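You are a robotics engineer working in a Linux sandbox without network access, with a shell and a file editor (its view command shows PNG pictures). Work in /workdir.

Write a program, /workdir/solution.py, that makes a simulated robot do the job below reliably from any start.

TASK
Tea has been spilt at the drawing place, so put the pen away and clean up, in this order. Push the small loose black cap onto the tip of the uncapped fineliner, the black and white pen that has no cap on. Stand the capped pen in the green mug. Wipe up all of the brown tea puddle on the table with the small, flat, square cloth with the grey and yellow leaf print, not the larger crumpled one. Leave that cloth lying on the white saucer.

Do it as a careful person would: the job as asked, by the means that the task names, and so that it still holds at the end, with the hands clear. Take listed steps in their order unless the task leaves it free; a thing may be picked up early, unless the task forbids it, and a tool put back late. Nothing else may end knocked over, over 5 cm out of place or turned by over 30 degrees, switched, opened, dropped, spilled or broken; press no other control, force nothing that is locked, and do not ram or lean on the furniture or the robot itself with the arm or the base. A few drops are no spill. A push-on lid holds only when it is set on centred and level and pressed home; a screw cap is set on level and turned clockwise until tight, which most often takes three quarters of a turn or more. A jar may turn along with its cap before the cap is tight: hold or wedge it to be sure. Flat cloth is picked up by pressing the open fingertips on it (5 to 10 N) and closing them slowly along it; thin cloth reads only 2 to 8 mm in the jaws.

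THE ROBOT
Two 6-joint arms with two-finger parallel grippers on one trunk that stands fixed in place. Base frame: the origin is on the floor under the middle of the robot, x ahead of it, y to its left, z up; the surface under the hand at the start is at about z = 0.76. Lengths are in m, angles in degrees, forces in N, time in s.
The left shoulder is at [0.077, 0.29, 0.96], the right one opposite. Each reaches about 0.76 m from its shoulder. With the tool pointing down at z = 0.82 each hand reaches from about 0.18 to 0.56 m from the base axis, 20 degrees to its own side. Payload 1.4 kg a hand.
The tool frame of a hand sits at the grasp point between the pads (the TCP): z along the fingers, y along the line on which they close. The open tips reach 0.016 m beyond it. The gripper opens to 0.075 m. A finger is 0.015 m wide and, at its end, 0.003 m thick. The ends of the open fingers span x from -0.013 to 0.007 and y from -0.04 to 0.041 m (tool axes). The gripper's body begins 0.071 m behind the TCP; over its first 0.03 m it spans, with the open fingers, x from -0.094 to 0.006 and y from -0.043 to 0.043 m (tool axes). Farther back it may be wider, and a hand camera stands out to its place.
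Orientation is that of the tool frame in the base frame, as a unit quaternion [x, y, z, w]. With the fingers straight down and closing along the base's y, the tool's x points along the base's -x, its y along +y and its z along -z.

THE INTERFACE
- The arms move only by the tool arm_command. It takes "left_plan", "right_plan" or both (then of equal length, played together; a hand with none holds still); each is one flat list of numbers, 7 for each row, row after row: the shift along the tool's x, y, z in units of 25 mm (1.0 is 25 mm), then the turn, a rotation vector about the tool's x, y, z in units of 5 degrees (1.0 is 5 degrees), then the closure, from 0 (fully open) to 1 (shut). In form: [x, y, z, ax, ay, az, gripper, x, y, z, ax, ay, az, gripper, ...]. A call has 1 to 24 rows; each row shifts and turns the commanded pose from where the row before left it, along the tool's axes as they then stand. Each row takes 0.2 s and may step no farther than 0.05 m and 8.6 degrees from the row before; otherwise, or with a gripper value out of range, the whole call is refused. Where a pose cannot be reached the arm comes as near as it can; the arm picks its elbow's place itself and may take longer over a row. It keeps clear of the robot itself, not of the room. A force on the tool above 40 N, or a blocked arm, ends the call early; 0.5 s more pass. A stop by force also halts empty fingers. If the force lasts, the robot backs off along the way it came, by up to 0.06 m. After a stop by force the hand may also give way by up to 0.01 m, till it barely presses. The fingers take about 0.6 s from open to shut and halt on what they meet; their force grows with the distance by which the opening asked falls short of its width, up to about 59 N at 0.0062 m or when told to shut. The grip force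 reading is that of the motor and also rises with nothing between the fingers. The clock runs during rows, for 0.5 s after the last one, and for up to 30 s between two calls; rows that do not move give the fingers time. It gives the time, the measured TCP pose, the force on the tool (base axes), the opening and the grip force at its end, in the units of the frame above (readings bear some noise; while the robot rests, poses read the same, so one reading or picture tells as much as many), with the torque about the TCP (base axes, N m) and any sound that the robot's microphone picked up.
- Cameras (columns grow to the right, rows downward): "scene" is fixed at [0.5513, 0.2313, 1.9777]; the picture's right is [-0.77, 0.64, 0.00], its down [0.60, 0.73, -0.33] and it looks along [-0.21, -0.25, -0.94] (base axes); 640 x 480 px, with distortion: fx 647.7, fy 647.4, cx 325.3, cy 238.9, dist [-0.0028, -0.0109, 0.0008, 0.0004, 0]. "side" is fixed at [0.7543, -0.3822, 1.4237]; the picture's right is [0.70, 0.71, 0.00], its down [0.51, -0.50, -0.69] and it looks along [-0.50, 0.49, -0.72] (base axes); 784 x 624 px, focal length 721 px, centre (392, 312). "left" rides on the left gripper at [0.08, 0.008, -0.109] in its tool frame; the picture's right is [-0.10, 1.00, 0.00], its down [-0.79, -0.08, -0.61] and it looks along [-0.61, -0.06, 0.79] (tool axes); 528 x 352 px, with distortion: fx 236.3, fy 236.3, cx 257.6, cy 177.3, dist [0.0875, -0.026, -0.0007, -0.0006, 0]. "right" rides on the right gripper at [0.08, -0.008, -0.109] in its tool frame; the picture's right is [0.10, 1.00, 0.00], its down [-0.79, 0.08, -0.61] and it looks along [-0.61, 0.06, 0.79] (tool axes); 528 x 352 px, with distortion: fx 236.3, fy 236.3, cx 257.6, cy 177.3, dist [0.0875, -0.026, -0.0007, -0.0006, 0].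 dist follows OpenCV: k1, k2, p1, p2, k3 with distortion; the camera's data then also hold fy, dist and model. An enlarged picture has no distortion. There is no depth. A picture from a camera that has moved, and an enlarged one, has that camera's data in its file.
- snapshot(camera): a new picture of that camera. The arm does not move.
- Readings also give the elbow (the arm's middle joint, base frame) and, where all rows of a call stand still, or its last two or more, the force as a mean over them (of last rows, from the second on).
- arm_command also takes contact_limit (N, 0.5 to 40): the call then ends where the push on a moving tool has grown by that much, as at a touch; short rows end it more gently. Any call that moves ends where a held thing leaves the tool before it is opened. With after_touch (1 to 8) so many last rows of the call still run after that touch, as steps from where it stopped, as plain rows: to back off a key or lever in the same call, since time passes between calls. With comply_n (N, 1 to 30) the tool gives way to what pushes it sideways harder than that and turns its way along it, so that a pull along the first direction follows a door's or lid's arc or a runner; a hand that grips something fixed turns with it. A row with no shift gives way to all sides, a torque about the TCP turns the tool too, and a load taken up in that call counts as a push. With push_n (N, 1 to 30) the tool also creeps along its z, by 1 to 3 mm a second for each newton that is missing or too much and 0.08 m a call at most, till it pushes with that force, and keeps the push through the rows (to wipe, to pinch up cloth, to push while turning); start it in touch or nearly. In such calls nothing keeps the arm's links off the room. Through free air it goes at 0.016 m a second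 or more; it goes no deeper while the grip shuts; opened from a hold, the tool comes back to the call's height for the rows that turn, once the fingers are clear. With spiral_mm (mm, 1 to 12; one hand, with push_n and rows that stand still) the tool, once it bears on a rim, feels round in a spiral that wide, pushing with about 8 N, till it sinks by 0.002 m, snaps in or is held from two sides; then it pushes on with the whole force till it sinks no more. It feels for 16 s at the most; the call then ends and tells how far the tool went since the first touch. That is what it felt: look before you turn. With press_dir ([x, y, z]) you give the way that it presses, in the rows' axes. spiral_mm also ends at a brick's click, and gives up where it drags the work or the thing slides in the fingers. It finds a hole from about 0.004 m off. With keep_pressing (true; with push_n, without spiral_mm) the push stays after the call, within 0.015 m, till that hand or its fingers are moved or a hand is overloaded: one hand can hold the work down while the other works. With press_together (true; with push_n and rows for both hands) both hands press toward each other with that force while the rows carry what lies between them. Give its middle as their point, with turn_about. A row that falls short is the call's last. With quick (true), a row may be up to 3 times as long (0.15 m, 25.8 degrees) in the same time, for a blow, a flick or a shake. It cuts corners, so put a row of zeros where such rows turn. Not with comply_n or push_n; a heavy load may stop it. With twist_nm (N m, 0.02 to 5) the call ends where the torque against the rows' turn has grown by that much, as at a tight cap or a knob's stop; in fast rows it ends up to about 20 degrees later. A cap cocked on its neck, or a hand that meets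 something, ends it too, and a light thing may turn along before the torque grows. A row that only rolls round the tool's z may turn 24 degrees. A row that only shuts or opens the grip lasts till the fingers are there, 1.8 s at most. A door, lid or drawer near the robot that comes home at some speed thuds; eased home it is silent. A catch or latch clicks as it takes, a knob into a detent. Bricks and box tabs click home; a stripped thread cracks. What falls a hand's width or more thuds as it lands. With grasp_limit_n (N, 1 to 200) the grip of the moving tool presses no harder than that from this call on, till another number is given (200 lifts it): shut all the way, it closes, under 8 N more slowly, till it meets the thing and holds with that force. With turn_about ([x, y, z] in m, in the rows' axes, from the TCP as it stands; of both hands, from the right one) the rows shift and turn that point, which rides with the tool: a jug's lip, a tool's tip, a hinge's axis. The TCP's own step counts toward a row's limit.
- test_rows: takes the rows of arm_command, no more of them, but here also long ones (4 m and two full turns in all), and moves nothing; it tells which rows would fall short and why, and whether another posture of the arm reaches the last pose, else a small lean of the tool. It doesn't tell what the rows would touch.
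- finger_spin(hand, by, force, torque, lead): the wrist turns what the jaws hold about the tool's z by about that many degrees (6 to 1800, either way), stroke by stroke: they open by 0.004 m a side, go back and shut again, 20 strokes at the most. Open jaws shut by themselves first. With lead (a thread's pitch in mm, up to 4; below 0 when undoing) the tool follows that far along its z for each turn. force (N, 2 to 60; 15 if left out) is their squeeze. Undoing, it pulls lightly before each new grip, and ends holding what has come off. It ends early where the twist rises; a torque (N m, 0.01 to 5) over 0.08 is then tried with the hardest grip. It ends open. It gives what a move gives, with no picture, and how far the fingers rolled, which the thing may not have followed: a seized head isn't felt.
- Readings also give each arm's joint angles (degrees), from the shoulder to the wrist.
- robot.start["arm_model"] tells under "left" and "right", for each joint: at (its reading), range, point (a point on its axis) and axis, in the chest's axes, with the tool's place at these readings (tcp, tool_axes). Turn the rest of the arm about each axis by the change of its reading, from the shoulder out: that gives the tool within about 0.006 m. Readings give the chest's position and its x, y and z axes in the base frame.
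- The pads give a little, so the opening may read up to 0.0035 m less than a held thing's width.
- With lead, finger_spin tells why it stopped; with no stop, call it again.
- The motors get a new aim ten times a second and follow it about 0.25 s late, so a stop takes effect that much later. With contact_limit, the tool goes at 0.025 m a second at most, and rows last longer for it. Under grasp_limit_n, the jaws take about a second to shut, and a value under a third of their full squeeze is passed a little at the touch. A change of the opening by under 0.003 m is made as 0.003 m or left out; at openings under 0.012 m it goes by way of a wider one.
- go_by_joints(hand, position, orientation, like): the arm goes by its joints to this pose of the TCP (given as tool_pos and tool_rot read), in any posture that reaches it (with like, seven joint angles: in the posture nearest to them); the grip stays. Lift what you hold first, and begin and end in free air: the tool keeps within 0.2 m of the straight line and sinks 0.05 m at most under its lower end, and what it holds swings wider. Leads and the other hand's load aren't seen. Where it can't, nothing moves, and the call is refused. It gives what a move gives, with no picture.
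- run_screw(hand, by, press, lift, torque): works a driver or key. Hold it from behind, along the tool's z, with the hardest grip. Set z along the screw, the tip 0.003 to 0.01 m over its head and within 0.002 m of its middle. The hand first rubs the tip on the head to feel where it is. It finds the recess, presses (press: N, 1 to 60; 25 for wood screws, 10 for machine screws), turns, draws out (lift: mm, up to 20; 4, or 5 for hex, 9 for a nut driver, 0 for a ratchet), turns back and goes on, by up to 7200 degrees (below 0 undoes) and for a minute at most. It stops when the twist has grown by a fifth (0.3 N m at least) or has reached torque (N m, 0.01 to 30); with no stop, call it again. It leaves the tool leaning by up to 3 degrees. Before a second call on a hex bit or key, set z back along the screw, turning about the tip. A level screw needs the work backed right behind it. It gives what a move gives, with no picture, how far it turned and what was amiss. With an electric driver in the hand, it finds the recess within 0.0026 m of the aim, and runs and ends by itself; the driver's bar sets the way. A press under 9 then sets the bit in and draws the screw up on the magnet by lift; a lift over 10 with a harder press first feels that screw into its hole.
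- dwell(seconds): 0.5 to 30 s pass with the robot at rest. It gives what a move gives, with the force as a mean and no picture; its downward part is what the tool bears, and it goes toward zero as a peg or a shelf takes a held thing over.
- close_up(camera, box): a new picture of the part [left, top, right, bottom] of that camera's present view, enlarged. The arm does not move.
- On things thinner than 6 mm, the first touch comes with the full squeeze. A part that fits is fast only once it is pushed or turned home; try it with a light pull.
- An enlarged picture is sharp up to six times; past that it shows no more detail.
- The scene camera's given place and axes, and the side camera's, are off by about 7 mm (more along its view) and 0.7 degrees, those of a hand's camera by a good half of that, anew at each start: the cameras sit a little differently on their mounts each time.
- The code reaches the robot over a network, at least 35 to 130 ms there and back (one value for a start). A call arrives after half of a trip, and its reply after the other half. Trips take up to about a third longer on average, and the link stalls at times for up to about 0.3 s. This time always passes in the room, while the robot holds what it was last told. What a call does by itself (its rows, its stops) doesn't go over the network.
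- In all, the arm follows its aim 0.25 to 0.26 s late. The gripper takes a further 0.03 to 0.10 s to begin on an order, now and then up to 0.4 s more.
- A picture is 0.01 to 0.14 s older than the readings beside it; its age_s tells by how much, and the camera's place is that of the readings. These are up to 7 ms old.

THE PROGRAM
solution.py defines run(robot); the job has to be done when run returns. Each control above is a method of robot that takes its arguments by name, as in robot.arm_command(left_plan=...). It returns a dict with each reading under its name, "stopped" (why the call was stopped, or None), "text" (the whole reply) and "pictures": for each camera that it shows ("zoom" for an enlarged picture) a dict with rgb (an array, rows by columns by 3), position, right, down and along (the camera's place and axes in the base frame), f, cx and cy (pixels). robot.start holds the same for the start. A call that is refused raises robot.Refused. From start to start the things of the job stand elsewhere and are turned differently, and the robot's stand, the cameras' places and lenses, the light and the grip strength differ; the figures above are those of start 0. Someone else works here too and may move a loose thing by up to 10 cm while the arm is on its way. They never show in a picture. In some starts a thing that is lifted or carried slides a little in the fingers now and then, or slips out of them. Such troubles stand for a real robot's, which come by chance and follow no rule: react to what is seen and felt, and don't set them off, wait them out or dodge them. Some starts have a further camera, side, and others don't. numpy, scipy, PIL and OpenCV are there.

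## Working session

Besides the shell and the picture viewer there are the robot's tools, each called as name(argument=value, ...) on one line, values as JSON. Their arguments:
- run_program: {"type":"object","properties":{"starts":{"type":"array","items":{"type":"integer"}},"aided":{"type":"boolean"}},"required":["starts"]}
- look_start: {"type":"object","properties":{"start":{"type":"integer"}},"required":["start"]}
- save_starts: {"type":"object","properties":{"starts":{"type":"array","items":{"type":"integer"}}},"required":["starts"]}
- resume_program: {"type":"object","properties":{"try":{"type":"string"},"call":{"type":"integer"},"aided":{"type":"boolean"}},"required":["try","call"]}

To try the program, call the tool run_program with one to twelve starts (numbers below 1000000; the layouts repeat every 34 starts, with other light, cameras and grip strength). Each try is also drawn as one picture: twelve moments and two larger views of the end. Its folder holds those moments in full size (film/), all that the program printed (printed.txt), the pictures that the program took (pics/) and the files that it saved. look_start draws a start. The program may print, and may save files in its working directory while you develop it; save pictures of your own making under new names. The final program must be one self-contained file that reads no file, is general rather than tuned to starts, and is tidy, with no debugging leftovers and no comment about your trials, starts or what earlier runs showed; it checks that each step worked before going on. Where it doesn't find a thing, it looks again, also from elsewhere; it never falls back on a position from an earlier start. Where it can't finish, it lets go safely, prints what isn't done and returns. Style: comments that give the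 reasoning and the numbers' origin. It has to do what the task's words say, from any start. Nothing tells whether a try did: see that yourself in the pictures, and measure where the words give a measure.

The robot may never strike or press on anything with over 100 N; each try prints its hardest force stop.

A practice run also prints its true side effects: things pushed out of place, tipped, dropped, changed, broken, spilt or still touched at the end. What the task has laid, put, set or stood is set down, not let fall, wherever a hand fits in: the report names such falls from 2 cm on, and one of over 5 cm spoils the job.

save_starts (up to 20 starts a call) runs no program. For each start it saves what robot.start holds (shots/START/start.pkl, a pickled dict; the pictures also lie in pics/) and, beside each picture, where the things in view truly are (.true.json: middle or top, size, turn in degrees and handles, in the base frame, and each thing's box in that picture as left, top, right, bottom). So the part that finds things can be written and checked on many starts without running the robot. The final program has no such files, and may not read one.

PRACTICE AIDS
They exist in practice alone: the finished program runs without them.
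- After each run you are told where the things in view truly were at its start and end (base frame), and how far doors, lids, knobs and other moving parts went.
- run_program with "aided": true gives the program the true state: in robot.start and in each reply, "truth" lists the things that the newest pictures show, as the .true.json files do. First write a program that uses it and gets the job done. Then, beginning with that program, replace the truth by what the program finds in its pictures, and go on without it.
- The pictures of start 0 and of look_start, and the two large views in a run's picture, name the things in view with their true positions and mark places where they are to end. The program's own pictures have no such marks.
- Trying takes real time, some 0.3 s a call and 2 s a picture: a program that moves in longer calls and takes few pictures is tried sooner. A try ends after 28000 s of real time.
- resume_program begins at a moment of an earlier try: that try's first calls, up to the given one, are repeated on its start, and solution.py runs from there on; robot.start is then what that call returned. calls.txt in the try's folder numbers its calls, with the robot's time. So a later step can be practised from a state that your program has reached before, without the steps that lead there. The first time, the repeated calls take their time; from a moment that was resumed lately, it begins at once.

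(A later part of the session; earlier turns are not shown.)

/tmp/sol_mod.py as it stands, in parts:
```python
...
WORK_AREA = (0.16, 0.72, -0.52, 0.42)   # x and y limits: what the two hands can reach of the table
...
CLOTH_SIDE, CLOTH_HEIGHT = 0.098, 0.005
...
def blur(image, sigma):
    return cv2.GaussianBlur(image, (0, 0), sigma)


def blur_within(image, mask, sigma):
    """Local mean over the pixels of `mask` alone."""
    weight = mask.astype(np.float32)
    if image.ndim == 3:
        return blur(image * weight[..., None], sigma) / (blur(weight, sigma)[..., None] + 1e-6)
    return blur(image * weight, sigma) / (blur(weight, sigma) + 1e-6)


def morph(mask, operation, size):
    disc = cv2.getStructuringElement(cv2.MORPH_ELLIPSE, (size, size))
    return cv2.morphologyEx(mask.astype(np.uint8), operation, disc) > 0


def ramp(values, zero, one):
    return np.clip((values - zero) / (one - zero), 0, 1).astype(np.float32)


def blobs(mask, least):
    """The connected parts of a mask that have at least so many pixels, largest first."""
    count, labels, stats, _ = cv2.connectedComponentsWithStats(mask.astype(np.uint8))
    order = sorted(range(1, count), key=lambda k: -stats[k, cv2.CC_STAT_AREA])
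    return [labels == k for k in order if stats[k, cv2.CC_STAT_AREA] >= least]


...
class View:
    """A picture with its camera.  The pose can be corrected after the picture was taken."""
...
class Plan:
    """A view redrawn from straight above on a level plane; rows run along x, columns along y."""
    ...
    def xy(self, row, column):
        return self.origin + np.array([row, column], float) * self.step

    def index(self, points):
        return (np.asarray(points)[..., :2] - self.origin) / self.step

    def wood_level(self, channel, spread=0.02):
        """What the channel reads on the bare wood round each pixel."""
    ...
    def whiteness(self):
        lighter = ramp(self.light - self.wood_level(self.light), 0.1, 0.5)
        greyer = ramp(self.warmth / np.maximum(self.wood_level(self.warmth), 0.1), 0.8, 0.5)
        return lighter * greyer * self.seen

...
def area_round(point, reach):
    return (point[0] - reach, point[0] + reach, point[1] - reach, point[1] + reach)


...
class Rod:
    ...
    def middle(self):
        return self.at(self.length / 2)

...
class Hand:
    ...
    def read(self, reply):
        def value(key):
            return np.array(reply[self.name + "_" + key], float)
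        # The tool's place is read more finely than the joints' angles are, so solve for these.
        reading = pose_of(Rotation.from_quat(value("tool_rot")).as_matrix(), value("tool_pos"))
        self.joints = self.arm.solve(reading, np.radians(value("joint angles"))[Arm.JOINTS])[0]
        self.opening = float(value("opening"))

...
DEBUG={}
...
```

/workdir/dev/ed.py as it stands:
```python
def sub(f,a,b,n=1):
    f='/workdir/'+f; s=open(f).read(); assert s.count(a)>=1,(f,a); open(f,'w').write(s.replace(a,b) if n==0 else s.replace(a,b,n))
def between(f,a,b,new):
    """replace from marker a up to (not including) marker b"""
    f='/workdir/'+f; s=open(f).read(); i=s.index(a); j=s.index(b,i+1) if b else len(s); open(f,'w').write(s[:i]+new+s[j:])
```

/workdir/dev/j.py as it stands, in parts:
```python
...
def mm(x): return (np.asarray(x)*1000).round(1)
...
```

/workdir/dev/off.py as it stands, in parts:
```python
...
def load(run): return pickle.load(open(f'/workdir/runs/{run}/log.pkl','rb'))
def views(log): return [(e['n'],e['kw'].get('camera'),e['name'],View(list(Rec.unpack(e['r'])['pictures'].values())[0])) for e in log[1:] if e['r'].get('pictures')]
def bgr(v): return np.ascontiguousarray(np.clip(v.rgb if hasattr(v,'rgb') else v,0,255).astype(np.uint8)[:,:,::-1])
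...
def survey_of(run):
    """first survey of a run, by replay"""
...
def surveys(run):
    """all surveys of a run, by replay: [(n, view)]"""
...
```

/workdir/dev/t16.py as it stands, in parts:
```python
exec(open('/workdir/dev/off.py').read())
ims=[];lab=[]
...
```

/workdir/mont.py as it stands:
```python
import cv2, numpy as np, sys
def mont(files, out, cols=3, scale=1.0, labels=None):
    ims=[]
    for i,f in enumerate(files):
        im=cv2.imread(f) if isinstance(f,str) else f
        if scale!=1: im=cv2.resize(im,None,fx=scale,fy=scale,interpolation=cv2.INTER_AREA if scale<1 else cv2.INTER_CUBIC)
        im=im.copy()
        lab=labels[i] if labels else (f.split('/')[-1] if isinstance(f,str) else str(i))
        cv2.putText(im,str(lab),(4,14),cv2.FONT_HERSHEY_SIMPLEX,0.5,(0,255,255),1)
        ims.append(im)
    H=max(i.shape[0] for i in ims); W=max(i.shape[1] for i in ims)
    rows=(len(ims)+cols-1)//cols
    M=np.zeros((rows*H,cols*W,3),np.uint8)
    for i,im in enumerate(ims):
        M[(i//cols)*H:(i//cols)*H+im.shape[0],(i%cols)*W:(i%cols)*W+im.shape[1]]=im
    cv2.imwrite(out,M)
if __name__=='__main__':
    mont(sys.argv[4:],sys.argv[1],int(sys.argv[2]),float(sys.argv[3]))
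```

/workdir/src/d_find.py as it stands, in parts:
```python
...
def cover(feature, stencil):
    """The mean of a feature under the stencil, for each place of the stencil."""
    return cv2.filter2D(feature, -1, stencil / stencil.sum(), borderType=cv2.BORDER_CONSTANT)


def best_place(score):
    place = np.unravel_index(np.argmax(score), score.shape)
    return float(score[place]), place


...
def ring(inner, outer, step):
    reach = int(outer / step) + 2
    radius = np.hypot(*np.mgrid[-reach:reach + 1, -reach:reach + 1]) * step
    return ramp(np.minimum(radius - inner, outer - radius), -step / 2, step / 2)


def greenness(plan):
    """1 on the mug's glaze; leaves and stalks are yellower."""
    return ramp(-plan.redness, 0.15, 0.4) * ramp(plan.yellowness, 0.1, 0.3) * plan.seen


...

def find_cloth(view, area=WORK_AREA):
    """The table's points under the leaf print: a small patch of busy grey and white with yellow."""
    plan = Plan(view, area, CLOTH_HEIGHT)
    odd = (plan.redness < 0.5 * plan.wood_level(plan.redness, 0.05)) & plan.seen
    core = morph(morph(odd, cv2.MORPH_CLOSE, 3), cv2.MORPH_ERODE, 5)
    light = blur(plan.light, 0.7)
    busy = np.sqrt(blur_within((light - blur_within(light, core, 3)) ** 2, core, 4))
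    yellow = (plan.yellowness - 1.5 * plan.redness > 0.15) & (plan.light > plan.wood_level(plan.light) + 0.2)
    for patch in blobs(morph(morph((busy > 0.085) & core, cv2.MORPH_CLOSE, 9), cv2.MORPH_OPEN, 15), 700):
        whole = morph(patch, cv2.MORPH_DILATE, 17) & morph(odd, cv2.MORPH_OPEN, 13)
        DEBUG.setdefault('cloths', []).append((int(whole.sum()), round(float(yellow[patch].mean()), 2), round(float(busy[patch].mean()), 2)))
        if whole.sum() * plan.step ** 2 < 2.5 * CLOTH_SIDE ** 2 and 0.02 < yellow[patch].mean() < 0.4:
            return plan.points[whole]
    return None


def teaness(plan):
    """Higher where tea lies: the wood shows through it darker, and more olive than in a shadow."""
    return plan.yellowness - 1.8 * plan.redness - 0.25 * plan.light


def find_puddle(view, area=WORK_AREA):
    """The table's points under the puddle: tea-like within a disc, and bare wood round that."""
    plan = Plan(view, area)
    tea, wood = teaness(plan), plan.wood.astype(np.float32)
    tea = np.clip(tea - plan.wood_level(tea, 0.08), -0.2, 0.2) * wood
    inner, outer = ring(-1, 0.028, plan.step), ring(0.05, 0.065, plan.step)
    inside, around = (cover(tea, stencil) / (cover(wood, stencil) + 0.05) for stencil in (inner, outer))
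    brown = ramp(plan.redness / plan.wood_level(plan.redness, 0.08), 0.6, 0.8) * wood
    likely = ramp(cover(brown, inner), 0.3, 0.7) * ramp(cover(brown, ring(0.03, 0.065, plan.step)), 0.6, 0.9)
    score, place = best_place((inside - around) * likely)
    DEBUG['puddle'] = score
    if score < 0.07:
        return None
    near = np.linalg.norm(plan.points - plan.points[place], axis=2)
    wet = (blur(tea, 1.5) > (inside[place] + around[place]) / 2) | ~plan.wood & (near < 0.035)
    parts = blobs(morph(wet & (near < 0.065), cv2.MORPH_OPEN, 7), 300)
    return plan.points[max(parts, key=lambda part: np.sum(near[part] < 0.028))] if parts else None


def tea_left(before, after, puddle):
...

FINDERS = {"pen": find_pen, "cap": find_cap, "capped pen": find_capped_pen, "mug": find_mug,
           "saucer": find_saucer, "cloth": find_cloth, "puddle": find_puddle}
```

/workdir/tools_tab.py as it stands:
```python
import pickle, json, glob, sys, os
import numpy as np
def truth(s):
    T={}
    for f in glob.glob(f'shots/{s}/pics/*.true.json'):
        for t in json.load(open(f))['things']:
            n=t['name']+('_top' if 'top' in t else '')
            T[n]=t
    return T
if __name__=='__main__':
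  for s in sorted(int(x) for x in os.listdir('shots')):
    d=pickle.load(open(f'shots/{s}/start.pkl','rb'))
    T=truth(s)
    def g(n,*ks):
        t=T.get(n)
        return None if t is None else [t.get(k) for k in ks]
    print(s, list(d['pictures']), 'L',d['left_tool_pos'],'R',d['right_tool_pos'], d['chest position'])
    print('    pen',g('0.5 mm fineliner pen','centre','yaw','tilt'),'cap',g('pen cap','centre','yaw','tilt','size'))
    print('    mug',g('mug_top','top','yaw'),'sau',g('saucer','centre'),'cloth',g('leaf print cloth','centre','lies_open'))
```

View /workdir/v/a.png

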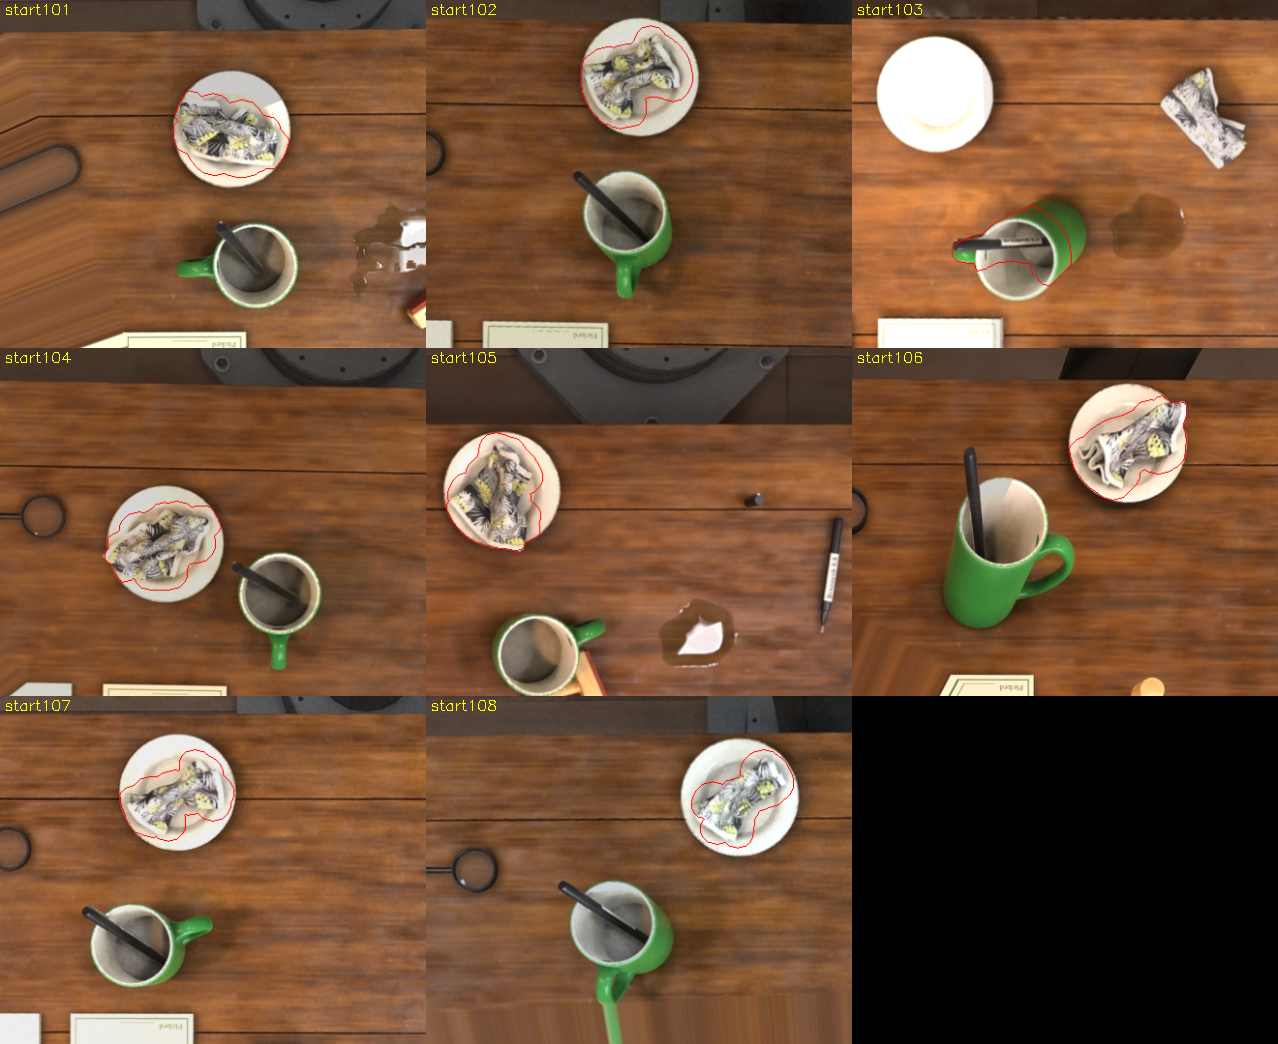

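```bash
cd /workdir && python3 - <<'E'
exec(open('/workdir/dev/ed.py').read())
between('src/d_find.py','def find_cloth','FINDERS =','''def find_cloth(view, area=WORK_AREA):
    """The table's points under the leaf print: a small patch of busy grey and white with yellow."""
    plan = Plan(view, area, CLOTH_HEIGHT)
    green = morph(morph(greenness(plan) > 0.5, cv2.MORPH_OPEN, 5), cv2.MORPH_DILATE, 7)
    odd = (plan.redness < 0.5 * plan.wood_level(plan.redness, 0.05)) & plan.seen & ~green
    core = morph(morph(odd, cv2.MORPH_CLOSE, 3), cv2.MORPH_ERODE, 5)
    light = blur(plan.light, 0.7)
    busy = blur_within(np.minimum(np.abs(light - blur_within(light, core, 3)), 0.12), core, 4)
    yellow = (plan.yellowness - 1.5 * plan.redness > 0.15) & (plan.light > plan.wood_level(plan.light) + 0.2)
    best = (0.0, None)
    for patch in blobs(morph(morph((busy > 0.055) & core, cv2.MORPH_CLOSE, 9), cv2.MORPH_OPEN, 15), 700):
        whole = morph(patch, cv2.MORPH_DILATE, 11) & morph(odd, cv2.MORPH_OPEN, 13)
        beside_mug = green[morph(whole, cv2.MORPH_DILATE, 21)].mean()
        score = (busy[patch] - 0.05).sum() * ramp(beside_mug, 0.15, 0.0)
        DEBUG.setdefault('cloths', []).append((plan.points[whole].mean(0), round(float(score)), int(whole.sum()), round(float(yellow[patch].mean()), 2), round(float(beside_mug), 2)))
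        if whole.sum() * plan.step ** 2 < 2.5 * CLOTH_SIDE ** 2 and 0.02 < yellow[patch].mean() < 0.4 and score > best[0]:
            best = (score, plan.points[whole])
    return best[1]


def wetness(plan):
    """About 1 where tea lies, 0 on dry wood, and NaN on other things.

    The wood shows through tea darker, and more olive than in a shadow; or a lamp glints on it.
    """
    tea = plan.yellowness - 1.8 * plan.redness - 0.25 * plan.light
    tea = np.clip((tea - plan.wood_level(tea, 0.06)) / 0.2, -1, 1)
    pale = plan.light - plan.wood_level(plan.light, 0.06) > 0.3
    tea[pale | ~plan.wood] = np.nan
    white = plan.whiteness() > 0.4
    for thing in blobs(morph(white, cv2.MORPH_CLOSE, 5), 4500):     # larger than any puddle
        white &= ~thing
    tea[morph(white, cv2.MORPH_DILATE, 9) & np.isnan(tea) & plan.seen] = 1
    return tea


def find_puddle(view, area=WORK_AREA):
    """The table's points under the puddle: wet within a disc, and dry wood round that."""
    plan = Plan(view, area)
    tea = wetness(plan)
    known, tea = np.isfinite(tea).astype(np.float32), np.nan_to_num(tea)
    inner, rim, outer = ring(-1, 0.028, plan.step), ring(0.024, 0.04, plan.step), ring(0.048, 0.062, plan.step)
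    wood = (plan.wood & (plan.whiteness() == 0)) * known
    likely = ramp(cover(known, inner), 0.8, 0.95) * ramp(cover(wood, outer), 0.5, 0.8) * ramp(cover(tea * wood, rim), 0, 0.1)
    scores = (cover(tea, inner) - cover(tea, outer)) * likely
    score, place = best_place(scores)
    DEBUG['puddle'] = score; DEBUG['puddles'] = (scores, plan)
    if score < 0.4:
        return None

    # Its edge is sharp, unlike a shadow's: follow the steepest step from wet to dry round the middle.
    angles, radii = np.radians(np.arange(0, 360, 3)), np.arange(12, 64)
    pixels = np.array(place)[:, None, None] + np.array([np.cos(angles), np.sin(angles)])[..., None] * radii
    rays = map_coordinates(blur(tea, 0.8), pixels, order=1)
    steps = np.tile(rays[:, :-4] - rays[:, 4:], (2, 1))         # twice round, so that the ends meet
    bends = 0.02 * np.subtract.outer(radii[2:-2], radii[2:-2]) ** 2
    total, came_from = 0.0 * steps[0], []
    for step in steps:
        came_from.append(np.argmax(total - bends, axis=1))
        total = np.max(total - bends, axis=1) + step
    edge = [np.argmax(total)]
    for choice in came_from[:0:-1]:
        edge.insert(0, choice[edge[0]])
    turns = np.arange(len(angles)) + len(angles) // 2
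    outline = pixels[::-1, turns % len(angles), np.array(edge)[turns] + 2].T
    return plan.points[cv2.fillPoly(np.zeros(tea.shape, np.uint8), [np.round(outline).astype(np.int32)], 1) > 0]


def tea_left(before, after, puddle):
    """Where tea lies after wiping: in the puddle where little has changed, and round it in new drops."""
    plans = [Plan(view, area_round(puddle.mean(axis=0), 0.11)) for view in (before, after)]
    was_wet = np.zeros(plans[0].seen.shape, bool)
    was_wet[tuple(np.round(plans[0].index(puddle)).astype(int).T)] = True
    drying = wetness(plans[0]) - wetness(plans[1])
    known = np.isfinite(drying)
    drying = blur_within(np.nan_to_num(drying), known, 1.0)
    drying -= np.median(drying[known & ~morph(was_wet, cv2.MORPH_DILATE, 15)])
    full = max(np.percentile(drying[was_wet], 75), 0.5)
    DEBUG['tea'] = (drying * known / 5, was_wet, plans)
    wet = morph(was_wet, cv2.MORPH_ERODE, 5) & (drying < 0.35 * full)
    wet |= morph(was_wet, cv2.MORPH_DILATE, 101) & (drying < -0.3 * full)
    return plans[0].points[morph(wet & known, cv2.MORPH_OPEN, 3)]


''')
E
cat > dev/t17.py <<'E'
# puddle and cloth finders on all saved starts and surveys
exec(open('/workdir/dev/off.py').read())
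from tools_tab import truth
part=int(sys.argv[1]); items=[]
def shift(s): return np.array(truth(s%34)['0.5 mm fineliner pen']['centre'][:2])-[0.416,0.084]
for s in sorted(int(x) for x in os.listdir('shots')): items.append((str(s),s,lambda s=s:View(pickle.load(open(f'shots/{s}/start.pkl','rb'))['pictures']['scene'])))
for run in sorted(os.listdir('runs')):
    if run[:3] in('018','019','020'): items.append((run[:3]+'_'+run[9:],int(run[9:]),lambda run=run:survey_of(run)))
out=[]
for lab,s,get in items[part::2]:
    v=get(); sh=shift(s); true=np.array([0.475,-0.05])+sh; pud=find_puddle(v); sc,p=DEBUG['puddles']
    near=np.linalg.norm(p.points[...,:2]-true,axis=2)<0.06; f,fp=best_place(sc*~near)
    q=Plan(v,area_round(true,0.064)); im=bgr(q.rgb)
    if pud is not None:
        m=np.zeros(im.shape[:2],np.uint8); ij=np.round(q.index(pud)).astype(int); ok=np.all((ij>=0)&(ij<128),1); m[tuple(ij[ok].T)]=1
        cv2.drawContours(im,cv2.findContours(cv2.dilate(m,np.ones((3,3),np.uint8)),cv2.RETR_EXTERNAL,cv2.CHAIN_APPROX_NONE)[0],-1,(0,255,0),1)
    out.append((lab,sc[near].max(),f,p.xy(*fp)-sh,im))
pickle.dump(out,open(f'/tmp/t17_{part}.pkl','wb'))
E
cat > dev/t17b.py <<'E'
import pickle,sys,numpy as np; sys.path.insert(0,'/workdir')
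from mont import mont
o=pickle.load(open('/tmp/t17_0.pkl','rb'))+pickle.load(open('/tmp/t17_1.pkl','rb'))
print('lowest true',[(x[0],round(float(x[1]),2)) for x in sorted(o,key=lambda x:x[1])[:12]])
print('highest false',[(x[0],round(float(x[2]),2),x[3].round(2).tolist()) for x in sorted(o,key=lambda x:-x[2])[:12]])
mont([x[4] for x in o],'/workdir/v/a.png',10,labels=[x[0] for x in o])
E
time (python3 dev/t17.py 0 & python3 dev/t17.py 1; wait); python3 dev/t17b.py
```

```text
lowest true [('218', 0.22), ('219', 0.52), ('35', 0.58), ('020_103', 0.77), ('28', 0.81), ('2', 0.83), ('18', 0.84), ('27', 0.85), ('018_10', 0.85), ('19', 0.86), ('211', 0.86), ('23', 0.86)]
highest false [('5', 1.03, [0.57, 0.22]), ('28', 1.02, [0.56, 0.21]), ('208', 0.99, [0.57, 0.23]), ('39', 0.98, [0.58, 0.23]), ('239', 0.98, [0.61, -0.13]), ('1', 0.95, [0.57, 0.2]), ('202', 0.93, [0.55, 0.18]), ('020_105', 0.92, [0.61, 0.41]), ('215', 0.91, [0.46, -0.17]), ('10', 0.91, [0.57, 0.2]), ('018_10', 0.9, [0.57, 0.2]), ('224', 0.89, [0.45, -0.17])]
real	0m12.079s
user	0m22.106s
sys	0m1.395s
```

View /workdir/v/a.png

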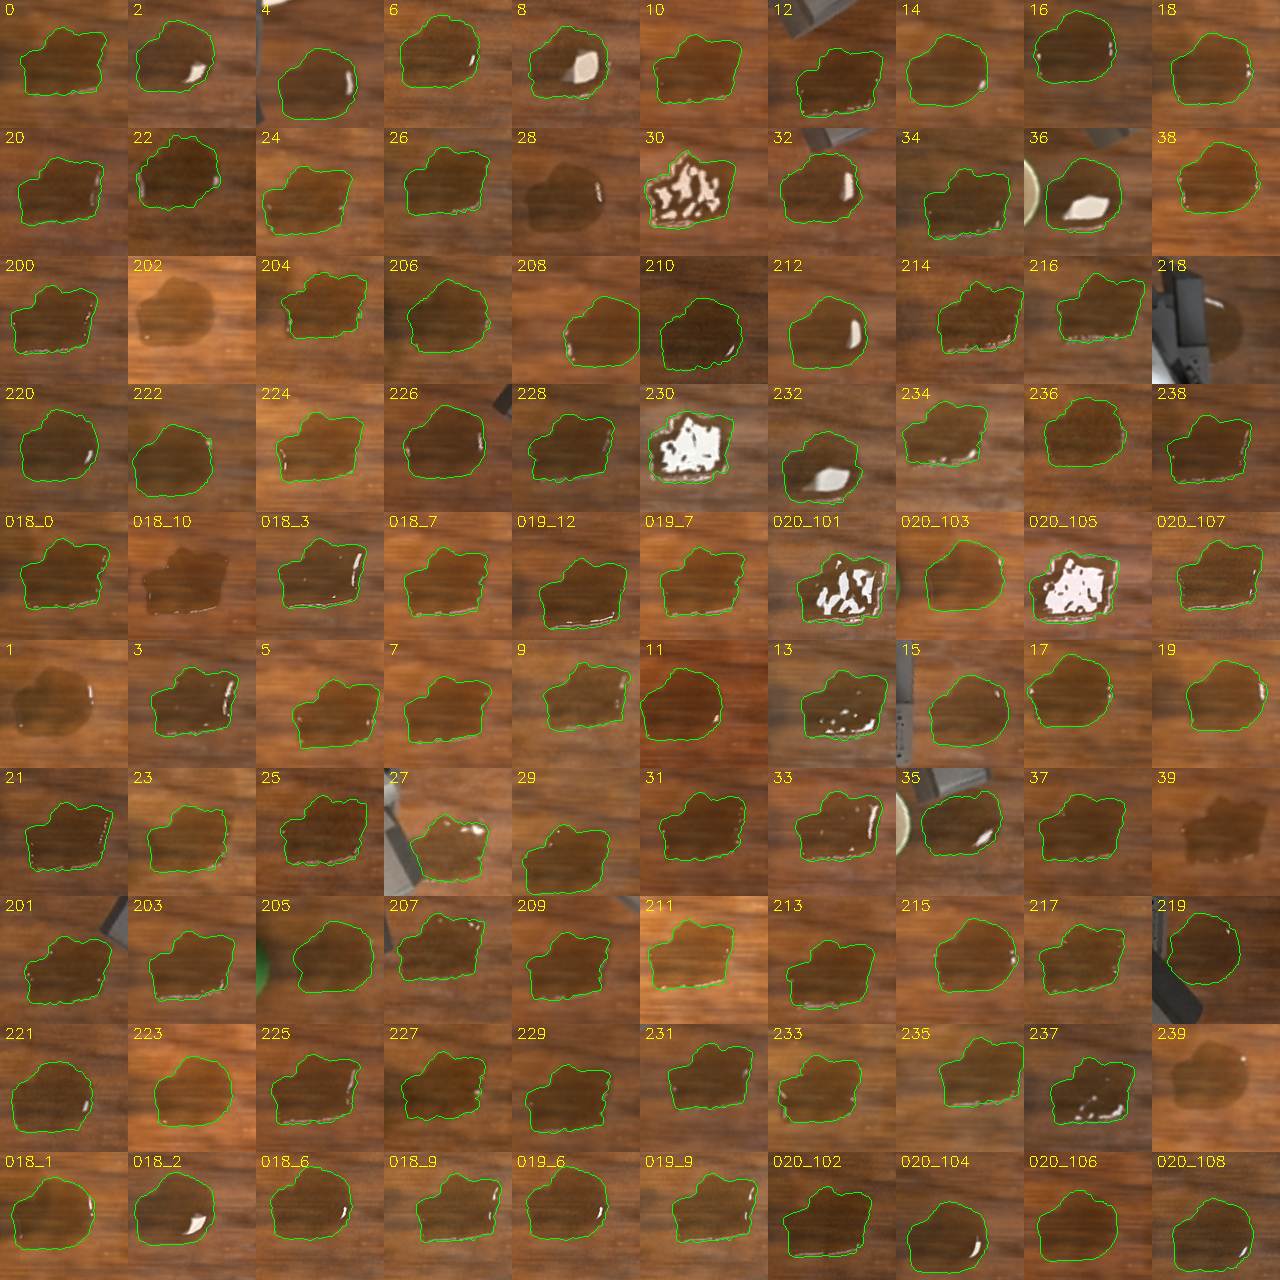

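```bash
cd /workdir && cat > dev/t18.py <<'E'
exec(open('/workdir/dev/t17.py').read().split('out=[]')[0])
out=[]
for lab,s,get in items[part::2]:
    v=get(); sh=shift(s); true=np.array([0.475,-0.05])+sh; find_puddle(v); sc,p=DEBUG['puddles']; sc=sc.copy()
    tea=wetness(p); glint=(tea==1)&~(p.wood&(p.light-p.wood_level(p.light,0.06)<=0.3)); rr=p.redness/p.wood_level(p.redness,0.06); rl=p.light-p.wood_level(p.light,0.06)
    ry=(p.yellowness-1.5*p.redness)
    for k in range(4):
        f,fp=best_place(sc)
        if f<0.25: break
        d=np.linalg.norm(p.points-p.points[fp],axis=2); sc[d<0.06]=0
        ok=np.linalg.norm(p.xy(*fp)-true)<0.05; I=d<0.028; D=(d<0.036)&~glint&(tea>0.5); O=(d>0.048)&(d<0.062); G=(d<0.04)&(p.whiteness()>0.4)
        q=lambda a,m:float(np.median(a[m])) if m.any() else 0
        good=(tea>0.5)&~glint&(rr>0.7)&(rl<0)
        out.append((lab,ok,(p.xy(*fp)-sh).round(2).tolist(),[f,glint[I].mean(),good[d<0.04].mean(),q(rr,D),q(rl,D),np.std(rl[D]),((rr>0.7)&p.wood&(abs(rl)<0.3))[O].mean(),q(rl,G),q(p.warmth,G),(rr<0.6)[(d<0.045)&~glint].mean()]))
pickle.dump(out,open(f'/tmp/t18_{part}.pkl','wb'))
E
(python3 dev/t18.py 0 & python3 dev/t18.py 1; wait); python3 - <<'E'
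import pickle,numpy as np
np.set_printoptions(precision=2,suppress=True,linewidth=200)
o=pickle.load(open('/tmp/t18_0.pkl','rb'))+pickle.load(open('/tmp/t18_1.pkl','rb'))
print('score glint good rr rl std outer glintL glintW grey')
T=np.array([x[3] for x in o if x[1]]); print('true',len(T)); print(np.percentile(T,[0,3,50,97,100],axis=0))
for x in o:
    if x[1] and x[3][1]>0.3: print(x[0],np.array(x[3]))
def kind(p): return 'cup' if p[1]>0.15 and p[1]<0.3 and p[0]>0.52 else 'stamp' if p[0]>0.59 and -0.16<p[1]<-0.08 else 'mug' if p[1]<-0.1 and .38<p[0]<.59 else 'other'
for k in('cup','stamp','mug','other'):
    F=np.array([x[3] for x in o if not x[1] and kind(x[2])==k]); print(k,len(F)); print(np.percentile(F,[0,10,50,90,100],axis=0))
print([(x[0],x[2],round(x[3][0],2)) for x in o if not x[1] and kind(x[2])=='other' and x[3][0]>0.6])
E
```

```text
score glint good rr rl std outer glintL glintW grey
true 99
[[ 0.52  0.    0.16  0.96 -0.27  0.06  0.74  0.    0.    0.  ]
 [ 0.81  0.    0.32  0.98 -0.27  0.06  0.84  0.    0.    0.  ]
 [ 1.    0.    0.67  1.02 -0.23  0.07  1.    0.4   0.37  0.  ]
 [ 1.12  0.66  0.74  1.06 -0.2   0.09  1.    0.85  0.53  0.01]
 [ 1.18  0.93  0.8   1.07 -0.18  0.1   1.    0.92  0.57  0.02]]
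8 [ 1.03  0.35  0.49  0.96 -0.2   0.09  1.    0.83  0.21  0.01]
30 [ 1.06  0.66  0.32  1.01 -0.23  0.09  0.99  0.72  0.27  0.  ]
36 [ 0.89  0.4   0.47  1.   -0.22  0.08  0.84  0.92  0.14  0.  ]
230 [ 1.05  0.93  0.16  0.98 -0.2   0.09  0.99  0.89  0.03  0.01]
232 [ 0.98  0.38  0.44  0.98 -0.25  0.1   1.    0.85  0.07  0.  ]
020_101 [ 1.09  0.7   0.32  1.01 -0.22  0.09  1.    0.85  0.04  0.01]
020_105 [ 1.09  0.91  0.18  1.   -0.19  0.1   1.    0.85  0.06  0.01]
cup 40
[[ 0.32  0.    0.07  0.69 -0.29  0.12  0.56  0.    0.    0.  ]
 [ 0.41  0.16  0.2   0.72 -0.26  0.13  0.61  0.29  0.24  0.11]
 [ 0.62  0.38  0.28  0.77 -0.19  0.15  0.7   0.37  0.29  0.2 ]
 [ 0.96  0.52  0.35  0.83 -0.1   0.2   0.75  0.5   0.35  0.29]
 [ 1.03  0.56  0.38  1.05  0.18  0.28  0.88  0.67  0.4   0.36]]
stamp 11
[[ 0.29  0.28  0.05  0.8  -0.15  0.22  0.76  0.6   0.42  0.  ]
 [ 0.35  0.4   0.06  0.8  -0.15  0.28  0.8   0.61  0.42  0.  ]
 [ 0.76  0.56  0.1   0.91 -0.07  0.31  0.95  0.67  0.46  0.01]
 [ 0.89  0.63  0.12  0.93  0.09  0.34  0.97  0.71  0.51  0.02]
 [ 0.98  0.65  0.12  0.95  0.12  0.35  0.97  0.71  0.51  0.06]]
mug 84
[[ 0.25  0.    0.    0.5  -0.68  0.08  0.62  0.   -0.03  0.01]
 [ 0.32  0.    0.05  0.62 -0.42  0.12  0.67  0.    0.    0.03]
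 [ 0.47  0.    0.3   0.99 -0.28  0.17  0.77  0.07  0.    0.09]
 [ 0.73  0.74  0.45  1.07 -0.12  0.25  0.95  0.61  0.27  0.28]
 [ 0.91  0.84  0.54  1.11  0.25  0.3   0.97  0.75  0.57  0.41]]
other 138
[[ 0.25  0.    0.    0.57 -0.64  0.01  0.43  0.    0.    0.  ]
 [ 0.29  0.    0.02  0.65 -0.4   0.04  0.69  0.    0.    0.  ]
 [ 0.4   0.    0.07  0.93 -0.12  0.14  0.9   0.    0.    0.01]
 [ 0.53  0.13  0.25  1.09  0.09  0.28  0.98  0.44  0.41  0.11]
 [ 0.92  0.94  0.46  1.21  0.25  0.42  1.    0.84  0.49  0.5 ]]
[('32', [0.62, 0.41], 0.7), ('020_105', [0.61, 0.41], 0.92), ('37', [0.61, 0.42], 0.86), ('207', [0.6, 0.41], 0.84), ('239', [0.22, 0.17], 0.6), ('018_1', [0.23, -0.42], 0.61)]
```

```bash
cd /workdir && python3 - <<'E'
exec(open('/workdir/dev/ed.py').read())
between('src/d_find.py','def wetness','    score, place = best_place(scores)','''def wetness(plan):
    """About 1 where tea lies, 0 on dry wood, and NaN on other things; and where that is no glint.

    The wood shows through tea darker, and more olive than in a shadow; or a lamp glints on it.
    """
    def excess(channel):
        return channel - plan.wood_level(channel, 0.06)
    matt = plan.wood & (excess(plan.light) < 0.3) & (excess(plan.redness) > -0.4 * plan.redness)
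    white = plan.whiteness() > 0.4
    for thing in blobs(morph(white, cv2.MORPH_CLOSE, 5), 4500):     # larger than any puddle
        white &= ~thing
    tea = np.clip(excess(plan.yellowness - 1.8 * plan.redness - 0.25 * plan.light) / 0.2, -1, 1)
    glint = np.where(morph(white, cv2.MORPH_DILATE, 9) & plan.seen, 1, np.nan)
    return np.where(matt, tea, glint).astype(np.float32), matt


def find_puddle(view, area=WORK_AREA):
    """The table's points under the puddle: wet and evenly dark within a disc, and dry wood round that."""
    plan = Plan(view, area)
    tea, matt = wetness(plan)
    known, tea = np.isfinite(tea).astype(np.float32), np.nan_to_num(tea)
    inner, whole, outer = (ring(*radii, plan.step) for radii in ((-1, 0.028), (-1, 0.036), (0.048, 0.062)))
    share, light, square = (cover((matt & (tea > 0.5)) * plan.light ** k, whole) + 1e-6 for k in range(3))
    likely = ramp(square / share - (light / share) ** 2, 0.16 ** 2, 0.11 ** 2) * ramp(share, 0.02, 0.1)
    likely *= ramp(cover(known, whole), 0.85, 0.97) * ramp(cover(matt * known, outer), 0.5, 0.8)
    scores = (cover(tea, inner) - cover(tea, outer)) * likely
''')
sub('src/d_find.py',"drying = wetness(plans[0]) - wetness(plans[1])","drying = wetness(plans[0])[0] - wetness(plans[1])[0]")
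E
(python3 dev/t17.py 0 & python3 dev/t17.py 1; wait); python3 dev/t17b.py
```

```text
lowest true [('218', 0.23), ('219', 0.54), ('35', 0.58), ('020_103', 0.77), ('28', 0.81), ('2', 0.84), ('18', 0.84), ('27', 0.85), ('018_10', 0.86), ('19', 0.86), ('211', 0.86), ('23', 0.86)]
highest false [('20', 0.68, [0.44, -0.17]), ('201', 0.59, [0.46, -0.18]), ('019_7', 0.58, [0.5, -0.18]), ('018_7', 0.57, [0.5, -0.18]), ('6', 0.56, [0.43, -0.17]), ('239', 0.56, [0.63, -0.13]), ('224', 0.54, [0.43, -0.17]), ('210', 0.54, [0.46, -0.16]), ('24', 0.52, [0.32, 0.02]), ('221', 0.51, [0.32, 0.03]), ('7', 0.51, [0.32, 0.04]), ('5', 0.51, [0.5, -0.16])]
```

```bash
cd /workdir && python3 - <<'E'
exec(open('/workdir/dev/ed.py').read())
between('src/d_find.py','    score, place = best_place(scores)','def tea_left','''    DEBUG['puddles'] = (scores.copy(), plan); DEBUG['cands'] = []
    best = (0.3, None)
    for _ in range(3):          # a shadow may look as wet, but its edge is soft
        score, place = best_place(scores)
        sharpness, inside = steepest_edge(blur(tea, 0.8), place)
        DEBUG['cands'].append((plan.xy(*place), score, sharpness))
        if score * sharpness > best[0]:
            best = (score * sharpness, plan.points[inside])
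        scores[morph(inside, cv2.MORPH_DILATE, 31)] = 0
    return best[1]


''')
sub('src/d_find.py','def find_puddle','''def steepest_edge(image, place):
    """The smooth closed line round a pixel across which the image falls most: that fall, and its inside."""
    angles, radii = np.radians(np.arange(0, 360, 3)), np.arange(12, 64)
    pixels = np.array(place)[:, None, None] + np.array([np.cos(angles), np.sin(angles)])[..., None] * radii
    rays = map_coordinates(image, pixels, order=1)
    falls = rays[:, :-4] - rays[:, 4:]
    bends = 0.02 * np.subtract.outer(radii[2:-2], radii[2:-2]) ** 2
    total, came_from = 0.0 * falls[0], []
    for fall in np.vstack([falls, falls]):      # go round twice and keep the middle, whose ends meet
        came_from.append(np.argmax(total - bends, axis=1))
        total = np.max(total - bends, axis=1) + fall
    edge = [np.argmax(total)]
    for choice in came_from[:0:-1]:
        edge.insert(0, choice[edge[0]])
    turns = np.arange(len(angles)) + len(angles) // 2
    turns, edge = turns % len(angles), np.array(edge)[turns]
    outline = np.round(pixels[::-1, turns, edge + 2].T).astype(np.int32)
    return np.median(falls[turns, edge]), cv2.fillPoly(np.zeros(image.shape, np.uint8), [outline], 1) > 0


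def find_puddle''')
sub('dev/t17.py',"out.append((lab,sc[near].max(),f,p.xy(*fp)-sh,im))","C=DEBUG['cands']; t=[c[1]*c[2] for c in C if np.linalg.norm(c[0]-true)<0.06]+[0]; fl=max([c for c in C if np.linalg.norm(c[0]-true)>=0.06],key=lambda c:c[1]*c[2]); out.append((lab,max(t),fl[1]*fl[2],fl[0]-sh,im))")
E
(python3 dev/t17.py 0 & python3 dev/t17.py 1; wait); python3 dev/t17b.py
cat > dev/t19.py <<'E'
# cloth finder margins
exec(open('/workdir/dev/t17.py').read().split('out=[]')[0])
for run in sorted(os.listdir('runs')):
    if run[:3]>='020': items.append((run[:3]+'_'+run[9:]+'e',None,lambda run=run:surveys(run)[-1][1]))
out=[]
for lab,s,get in items[part::2]:
    DEBUG['cloths']=[]; c=find_cloth(get()); C=DEBUG['cloths']
    if s is None: print(lab,[(x[0][:2].round(3).tolist(),)+x[1:] for x in C if x[1]>3]); continue
    true=np.array([0.442,0.163])+shift(s); ok=lambda x:np.linalg.norm(x[0][:2]-true)<0.05
    out.append((lab,[x[1:] for x in C if ok(x)],[(x[0][:2].round(2).tolist(),)+x[1:] for x in C if not ok(x) and x[1]>10 and 0.02<x[3]<0.4],None if c is None else mm(c.mean(0)[:2]-true)))
pickle.dump(out,open(f'/tmp/t19_{part}.pkl','wb'))
E
(python3 dev/t19.py 0 & python3 dev/t19.py 1; wait); python3 - <<'E'
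import pickle,numpy as np
o=pickle.load(open('/tmp/t19_0.pkl','rb'))+pickle.load(open('/tmp/t19_1.pkl','rb'))
print('surveys',[(x[0],x[1]) for x in o if '_' in x[0]])
print('starts',sorted(x[1][0][0] if x[1] else 0 for x in o if '_' not in x[0]))
print('false',[(x[0],x[2]) for x in o if x[2]])
E
```

```text
lowest true [('218', 0.06), ('219', 0.34), ('35', 0.36), ('020_103', 0.39), ('14', 0.46), ('39', 0.46), ('28', 0.46), ('239', 0.47), ('202', 0.48), ('205', 0.48), ('18', 0.49), ('19', 0.49)]
highest false [('239', 0.5, [0.63, -0.13]), ('1', 0.28, [0.64, -0.14]), ('20', 0.28, [0.44, -0.17]), ('6', 0.26, [0.43, -0.17]), ('210', 0.26, [0.46, -0.16]), ('019_7', 0.26, [0.5, -0.18]), ('018_7', 0.26, [0.5, -0.18]), ('201', 0.24, [0.46, -0.18]), ('020_108', 0.23, [0.46, -0.16]), ('221', 0.22, [0.32, 0.03]), ('24', 0.21, [0.32, 0.02]), ('236', 0.2, [0.3, 0.03])]
020_101e [([0.38, -0.165], 158, 6999, 0.12, 0.0), ([0.452, 0.356], 45, 2957, 0.15, 0.0), ([0.644, 0.218], 28, 1551, 0.29, 0.0), ([0.499, -0.151], 23, 1940, 0.02, 0.03), ([0.166, -0.06], 19, 1496, 0.0, 0.0), ([0.229, -0.145], 16, 1384, 0.0, 0.0)]
020_103e [([0.347, -0.047], 49, 2648, 0.03, 0.0), ([0.488, -0.235], 6, 2854, 0.02, 0.14)]
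020_105e [([0.395, -0.327], 189, 8040, 0.1, 0.0), ([0.509, 0.219], 25, 1939, 0.0, 0.0), ([0.211, -0.244], 18, 1850, 0.0, 0.0), ([0.266, -0.147], 10, 1626, 0.0, 0.0)]
020_107e [([0.346, -0.217], 111, 5903, 0.11, 0.0), ([0.632, 0.137], 55, 1909, 0.2, 0.0), ([0.492, -0.265], 24, 2646, 0.0, 0.09), ([0.441, 0.297], 35, 2510, 0.15, 0.0)]
020_102e [([0.321, -0.187], 177, 7174, 0.18, 0.0), ([0.453, 0.291], 58, 3155, 0.13, 0.0), ([0.462, -0.2], 18, 2746, 0.0, 0.11), ([0.622, 0.12], 49, 2386, 0.26, 0.0), ([0.57, 0.209], 30, 777, 0.48, 0.0)]
020_104e [([0.444, -0.234], 154, 6916, 0.08, 0.0), ([0.472, 0.333], 44, 2685, 0.13, 0.0), ([0.483, -0.121], 43, 2115, 0.02, 0.0), ([0.23, -0.127], 24, 2053, 0.0, 0.0), ([0.67, 0.174], 27, 760, 0.25, 0.0)]
020_106e [([0.341, -0.11], 175, 7094, 0.08, 0.0), ([0.496, 0.34], 155, 3107, 0.45, 0.0), ([0.622, 0.143], 81, 3631, 0.31, 0.0), ([0.51, 0.266], 75, 2388, 0.53, 0.0), ([0.449, 0.293], 46, 2772, 0.09, 0.0), ([0.418, -0.271], 21, 2385, 0.04, 0.1)]
020_108e [([0.348, -0.076], 90, 5534, 0.18, 0.0), ([0.461, 0.347], 55, 3321, 0.17, 0.0), ([0.47, -0.208], 22, 2535, 0.0, 0.09), ([0.171, 0.04], 32, 1859, 0.0, 0.0)]
surveys [('018_0', [(241, 9659, 0.19, 0.0)]), ('018_10', [(230, 8676, 0.15, 0.0)]), ('018_3', [(273, 9527, 0.16, 0.0)]), ('018_7', [(62, 3912, 0.08, 0.0), (45, 2062, 0.02, 0.0)]), ('019_12', [(243, 9520, 0.16, 0.0)]), ('019_7', [(62, 3913, 0.08, 0.0), (45, 2067, 0.03, 0.0)]), ('020_101', [(194, 9127, 0.14, 0.0)]), ('020_103', [(183, 8218, 0.12, 0.0)]), ('020_105', [(103, 6154, 0.14, 0.0)]), ('020_107', [(240, 9381, 0.16, 0.0)]), ('018_1', [(191, 8836, 0.17, 0.0)]), ('018_2', [(214, 9408, 0.16, 0.0)]), ('018_6', [(271, 9518, 0.18, 0.0)]), ('018_9', [(95, 5722, 0.17, 0.0), (51, 2258, 0.12, 0.0)]), ('019_6', [(271, 9517, 0.18, 0.0)]), ('019_9',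 [(95, 5797, 0.17, 0.0), (51, 2258, 0.12, 0.0)]), ('020_102', [(218, 9555, 0.18, 0.0)]), ('020_104', [(211, 9307, 0.18, 0.0)]), ('020_106', [(244, 9589, 0.14, 0.0)]), ('020_108', [(221, 9800, 0.19, 0.0)])]
starts [30, 31, 31, 32, 35, 36, 37, 38, 39, 40, 42, 43, 48, 49, 51, 53, 55, 57, 59, 59, 60, 61, 61, 61, 62, 63, 64, 65, 70, 71, 73, 73, 75, 76, 79, 79, 80, 80, 80, 81, 83, 84, 85, 87, 89, 89, 93, 94, 94, 94, 95, 97, 99, 103, 104, 107, 108, 111, 117, 117, 121, 125, 138, 155, 166, 169, 182, 186, 189, 192, 194, 215, 229, 232, 233, 236, 239, 239, 252, 254]
false [('0', [([0.44, 0.3], 27, 2482, 0.15, 0.0)]), ('2', [([0.44, 0.33], 21, 2159, 0.11, 0.0)]), ('4', [([0.49, 0.14], 38, 2095, 0.07, 0.0)]), ('6', [([0.43, 0.34], 39, 2668, 0.18, 0.0), ([0.63, 0.19], 28, 1669, 0.28, 0.0), ([0.54, 0.26], 27, 925, 0.18, 0.0)]), ('8', [([0.59, -0.18], 15, 1499, 0.11, 0.0)]), ('12', [([0.49, -0.15], 26, 1530, 0.38, 0.04)]), ('16', [([0.48, 0.29], 48, 3123, 0.12, 0.0), ([0.59, 0.21], 36, 1253, 0.2, 0.0)]), ('26', [([0.49, 0.34], 52, 3167, 0.12, 0.0), ([0.6, 0.27], 32, 1422, 0.34, 0.0), ([0.7, 0.19], 26, 1301, 0.05, 0.0)]), ('28', [([0.54, -0.16], 45, 1998, 0.3, 0.0)]), ('32', [([0.49, -0.27], 19, 1431, 0.05, 0.0)]), ('34', [([0.45, 0.31], 31, 2913, 0.16, 0.0)]), ('200', [([0.49, 0.33], 45, 2658, 0.11, 0.0)]), ('210', [([0.46, 0.35], 58, 3116, 0.12, 0.0)]), ('212', [([0.5, 0.35], 19, 1796, 0.18, 0.0), ([0.6, -0.17], 13, 1118, 0.16, 0.0)]), ('214', [([0.48, 0.32], 31, 2736, 0.11, 0.0), ([0.67, 0.15], 46, 2221, 0.32, 0.0)]), ('218', [([0.43, -0.21], 30, 1472, 0.17, 0.0)]), ('220', [([0.68, 0.14], 37, 2526, 0.36, 0.0), ([0.49, 0.29], 33, 2739, 0.15, 0.0), ([0.61, 0.21], 24, 1155, 0.25, 0.0)]), ('222', [([0.53, 0.13], 46, 2347, 0.12, 0.0), ([0.51, 0.28], 23, 2529, 0.15, 0.0)]), ('228', [([0.43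, 0.29], 32, 2200, 0.16, 0.0)]), ('230', [([0.49, 0.33], 27, 2709, 0.12, 0.0), ([0.59, 0.26], 38, 1745, 0.28, 0.0)]), ('232', [([0.54, 0.13], 39, 2094, 0.12, 0.0)]), ('236', [([0.41, 0.23], 17, 1246, 0.06, 0.0)]), ('238', [([0.44, 0.28], 35, 2422, 0.11, 0.0)]), ('018_0', [([0.44, 0.29], 57, 2877, 0.18, 0.0)]), ('018_3', [([0.5, 0.25], 56, 2741, 0.16, 0.0)]), ('019_12', [([0.4, 0.35], 50, 2043, 0.16, 0.0), ([0.6, 0.19], 33, 1291, 0.26, 0.0), ([0.49, -0.15], 22, 1201, 0.28, 0.01)]), ('020_101', [([0.45, 0.36], 51, 3185, 0.14, 0.0), ([0.64, 0.22], 27, 1665, 0.29, 0.0)]), ('020_103', [([0.45, 0.24], 42, 2425, 0.12, 0.0)]), ('020_105', [([0.53, 0.07], 52, 2294, 0.1, 0.0)]), ('020_107', [([0.44, 0.3], 62, 3047, 0.12, 0.0), ([0.63, 0.14], 56, 1946, 0.19, 0.0)]), ('3', [([0.48, 0.25], 49, 3464, 0.08, 0.0)]), ('9', [([0.45, 0.19], 18, 1774, 0.05, 0.0), ([0.6, 0.22], 16, 1011, 0.29, 0.0)]), ('13', [([0.62, 0.22], 51, 2842, 0.35, 0.0), ([0.58, 0.29], 72, 2260, 0.16, 0.0)]), ('19', [([0.44, -0.24], 15, 1509, 0.08, 0.06), ([0.54, 0.17], 21, 1030, 0.23, 0.0)]), ('25', [([0.44, 0.3], 44, 2583, 0.09, 0.0), ([0.61, 0.11], 19, 1067, 0.22, 0.0)]), ('27', [([0.49, 0.19], 29, 1866, 0.05, 0.0), ([0.46, -0.26], 13, 1202, 0.23, 0.07)]), ('29', [([0.53, 0.23], 47, 3839, 0.14, 0.0), ([0.55, 0.08], 51, 2353, 0.1, 0.0)]), ('35', [([0.61, 0.09], 53, 2779, 0.38, 0.0), ([0.55, 0.17], 47, 1554, 0.37, 0.0)]), ('37', [([0.49, 0.24], 30, 2512, 0.11, 0.0)]), ('201', [([0.45, 0.3], 38, 2865, 0.1, 0.0), ([0.56, 0.22], 27, 1167, 0.16, 0.0)]), ('203', [([0.63, 0.18], 69, 3041, 0.3, 0.0), ([0.45, 0.34], 25, 2323, 0.1, 0.0)]), ('207', [([0.47, 0.24], 27, 2189, 0.15, 0.0), ([0.52, -0.29], 19, 1547, 0.29, 0.06)]), ('213', [([0.69, 0.15], 48, 2517, 0.31, 0.0)]), ('217', [([0.55, 0.26], 30, 1094, 0.25, 0.0)]), ('219',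 [([0.4, 0.31], 144, 5886, 0.05, 0.0)]), ('221', [([0.49, 0.24], 23, 1784, 0.18, 0.0)]), ('227', [([0.48, 0.24], 20, 2062, 0.2, 0.0)]), ('231', [([0.62, 0.18], 47, 1900, 0.13, 0.0)]), ('235', [([0.41, 0.21], 64, 4218, 0.16, 0.0), ([0.6, 0.15], 84, 3750, 0.17, 0.0)]), ('237', [([0.58, 0.27], 60, 2002, 0.11, 0.0), ([0.47, -0.15], 17, 1381, 0.1, 0.02), ([0.53, -0.13], 26, 1253, 0.25, 0.0), ([0.43, 0.36], 15, 1293, 0.23, 0.0)]), ('018_1', [([0.45, 0.23], 38, 2488, 0.22, 0.0)]), ('018_2', [([0.44, 0.33], 39, 2393, 0.11, 0.0), ([0.62, 0.18], 24, 941, 0.35, 0.0)]), ('018_6', [([0.44, 0.33], 49, 1895, 0.12, 0.0), ([0.64, 0.18], 23, 945, 0.24, 0.0)]), ('018_9', [([0.48, 0.3], 35, 2718, 0.19, 0.0), ([0.68, 0.15], 19, 1207, 0.29, 0.0)]), ('019_6', [([0.44, 0.33], 49, 1875, 0.12, 0.0), ([0.64, 0.18], 23, 943, 0.24, 0.0)]), ('019_9', [([0.48, 0.3], 35, 2719, 0.19, 0.0), ([0.68, 0.15], 19, 1209, 0.3, 0.0)]), ('020_102', [([0.45, 0.29], 57, 3096, 0.13, 0.0), ([0.62, 0.12], 49, 2415, 0.27, 0.0)]), ('020_104', [([0.47, 0.33], 40, 2490, 0.14, 0.0), ([0.67, 0.17], 27, 786, 0.24, 0.0)]), ('020_106', [([0.62, 0.14], 76, 3523, 0.29, 0.0), ([0.45, 0.29], 46, 2607, 0.09, 0.0)]), ('020_108', [([0.46, 0.35], 64, 3455, 0.15, 0.0)])]
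```

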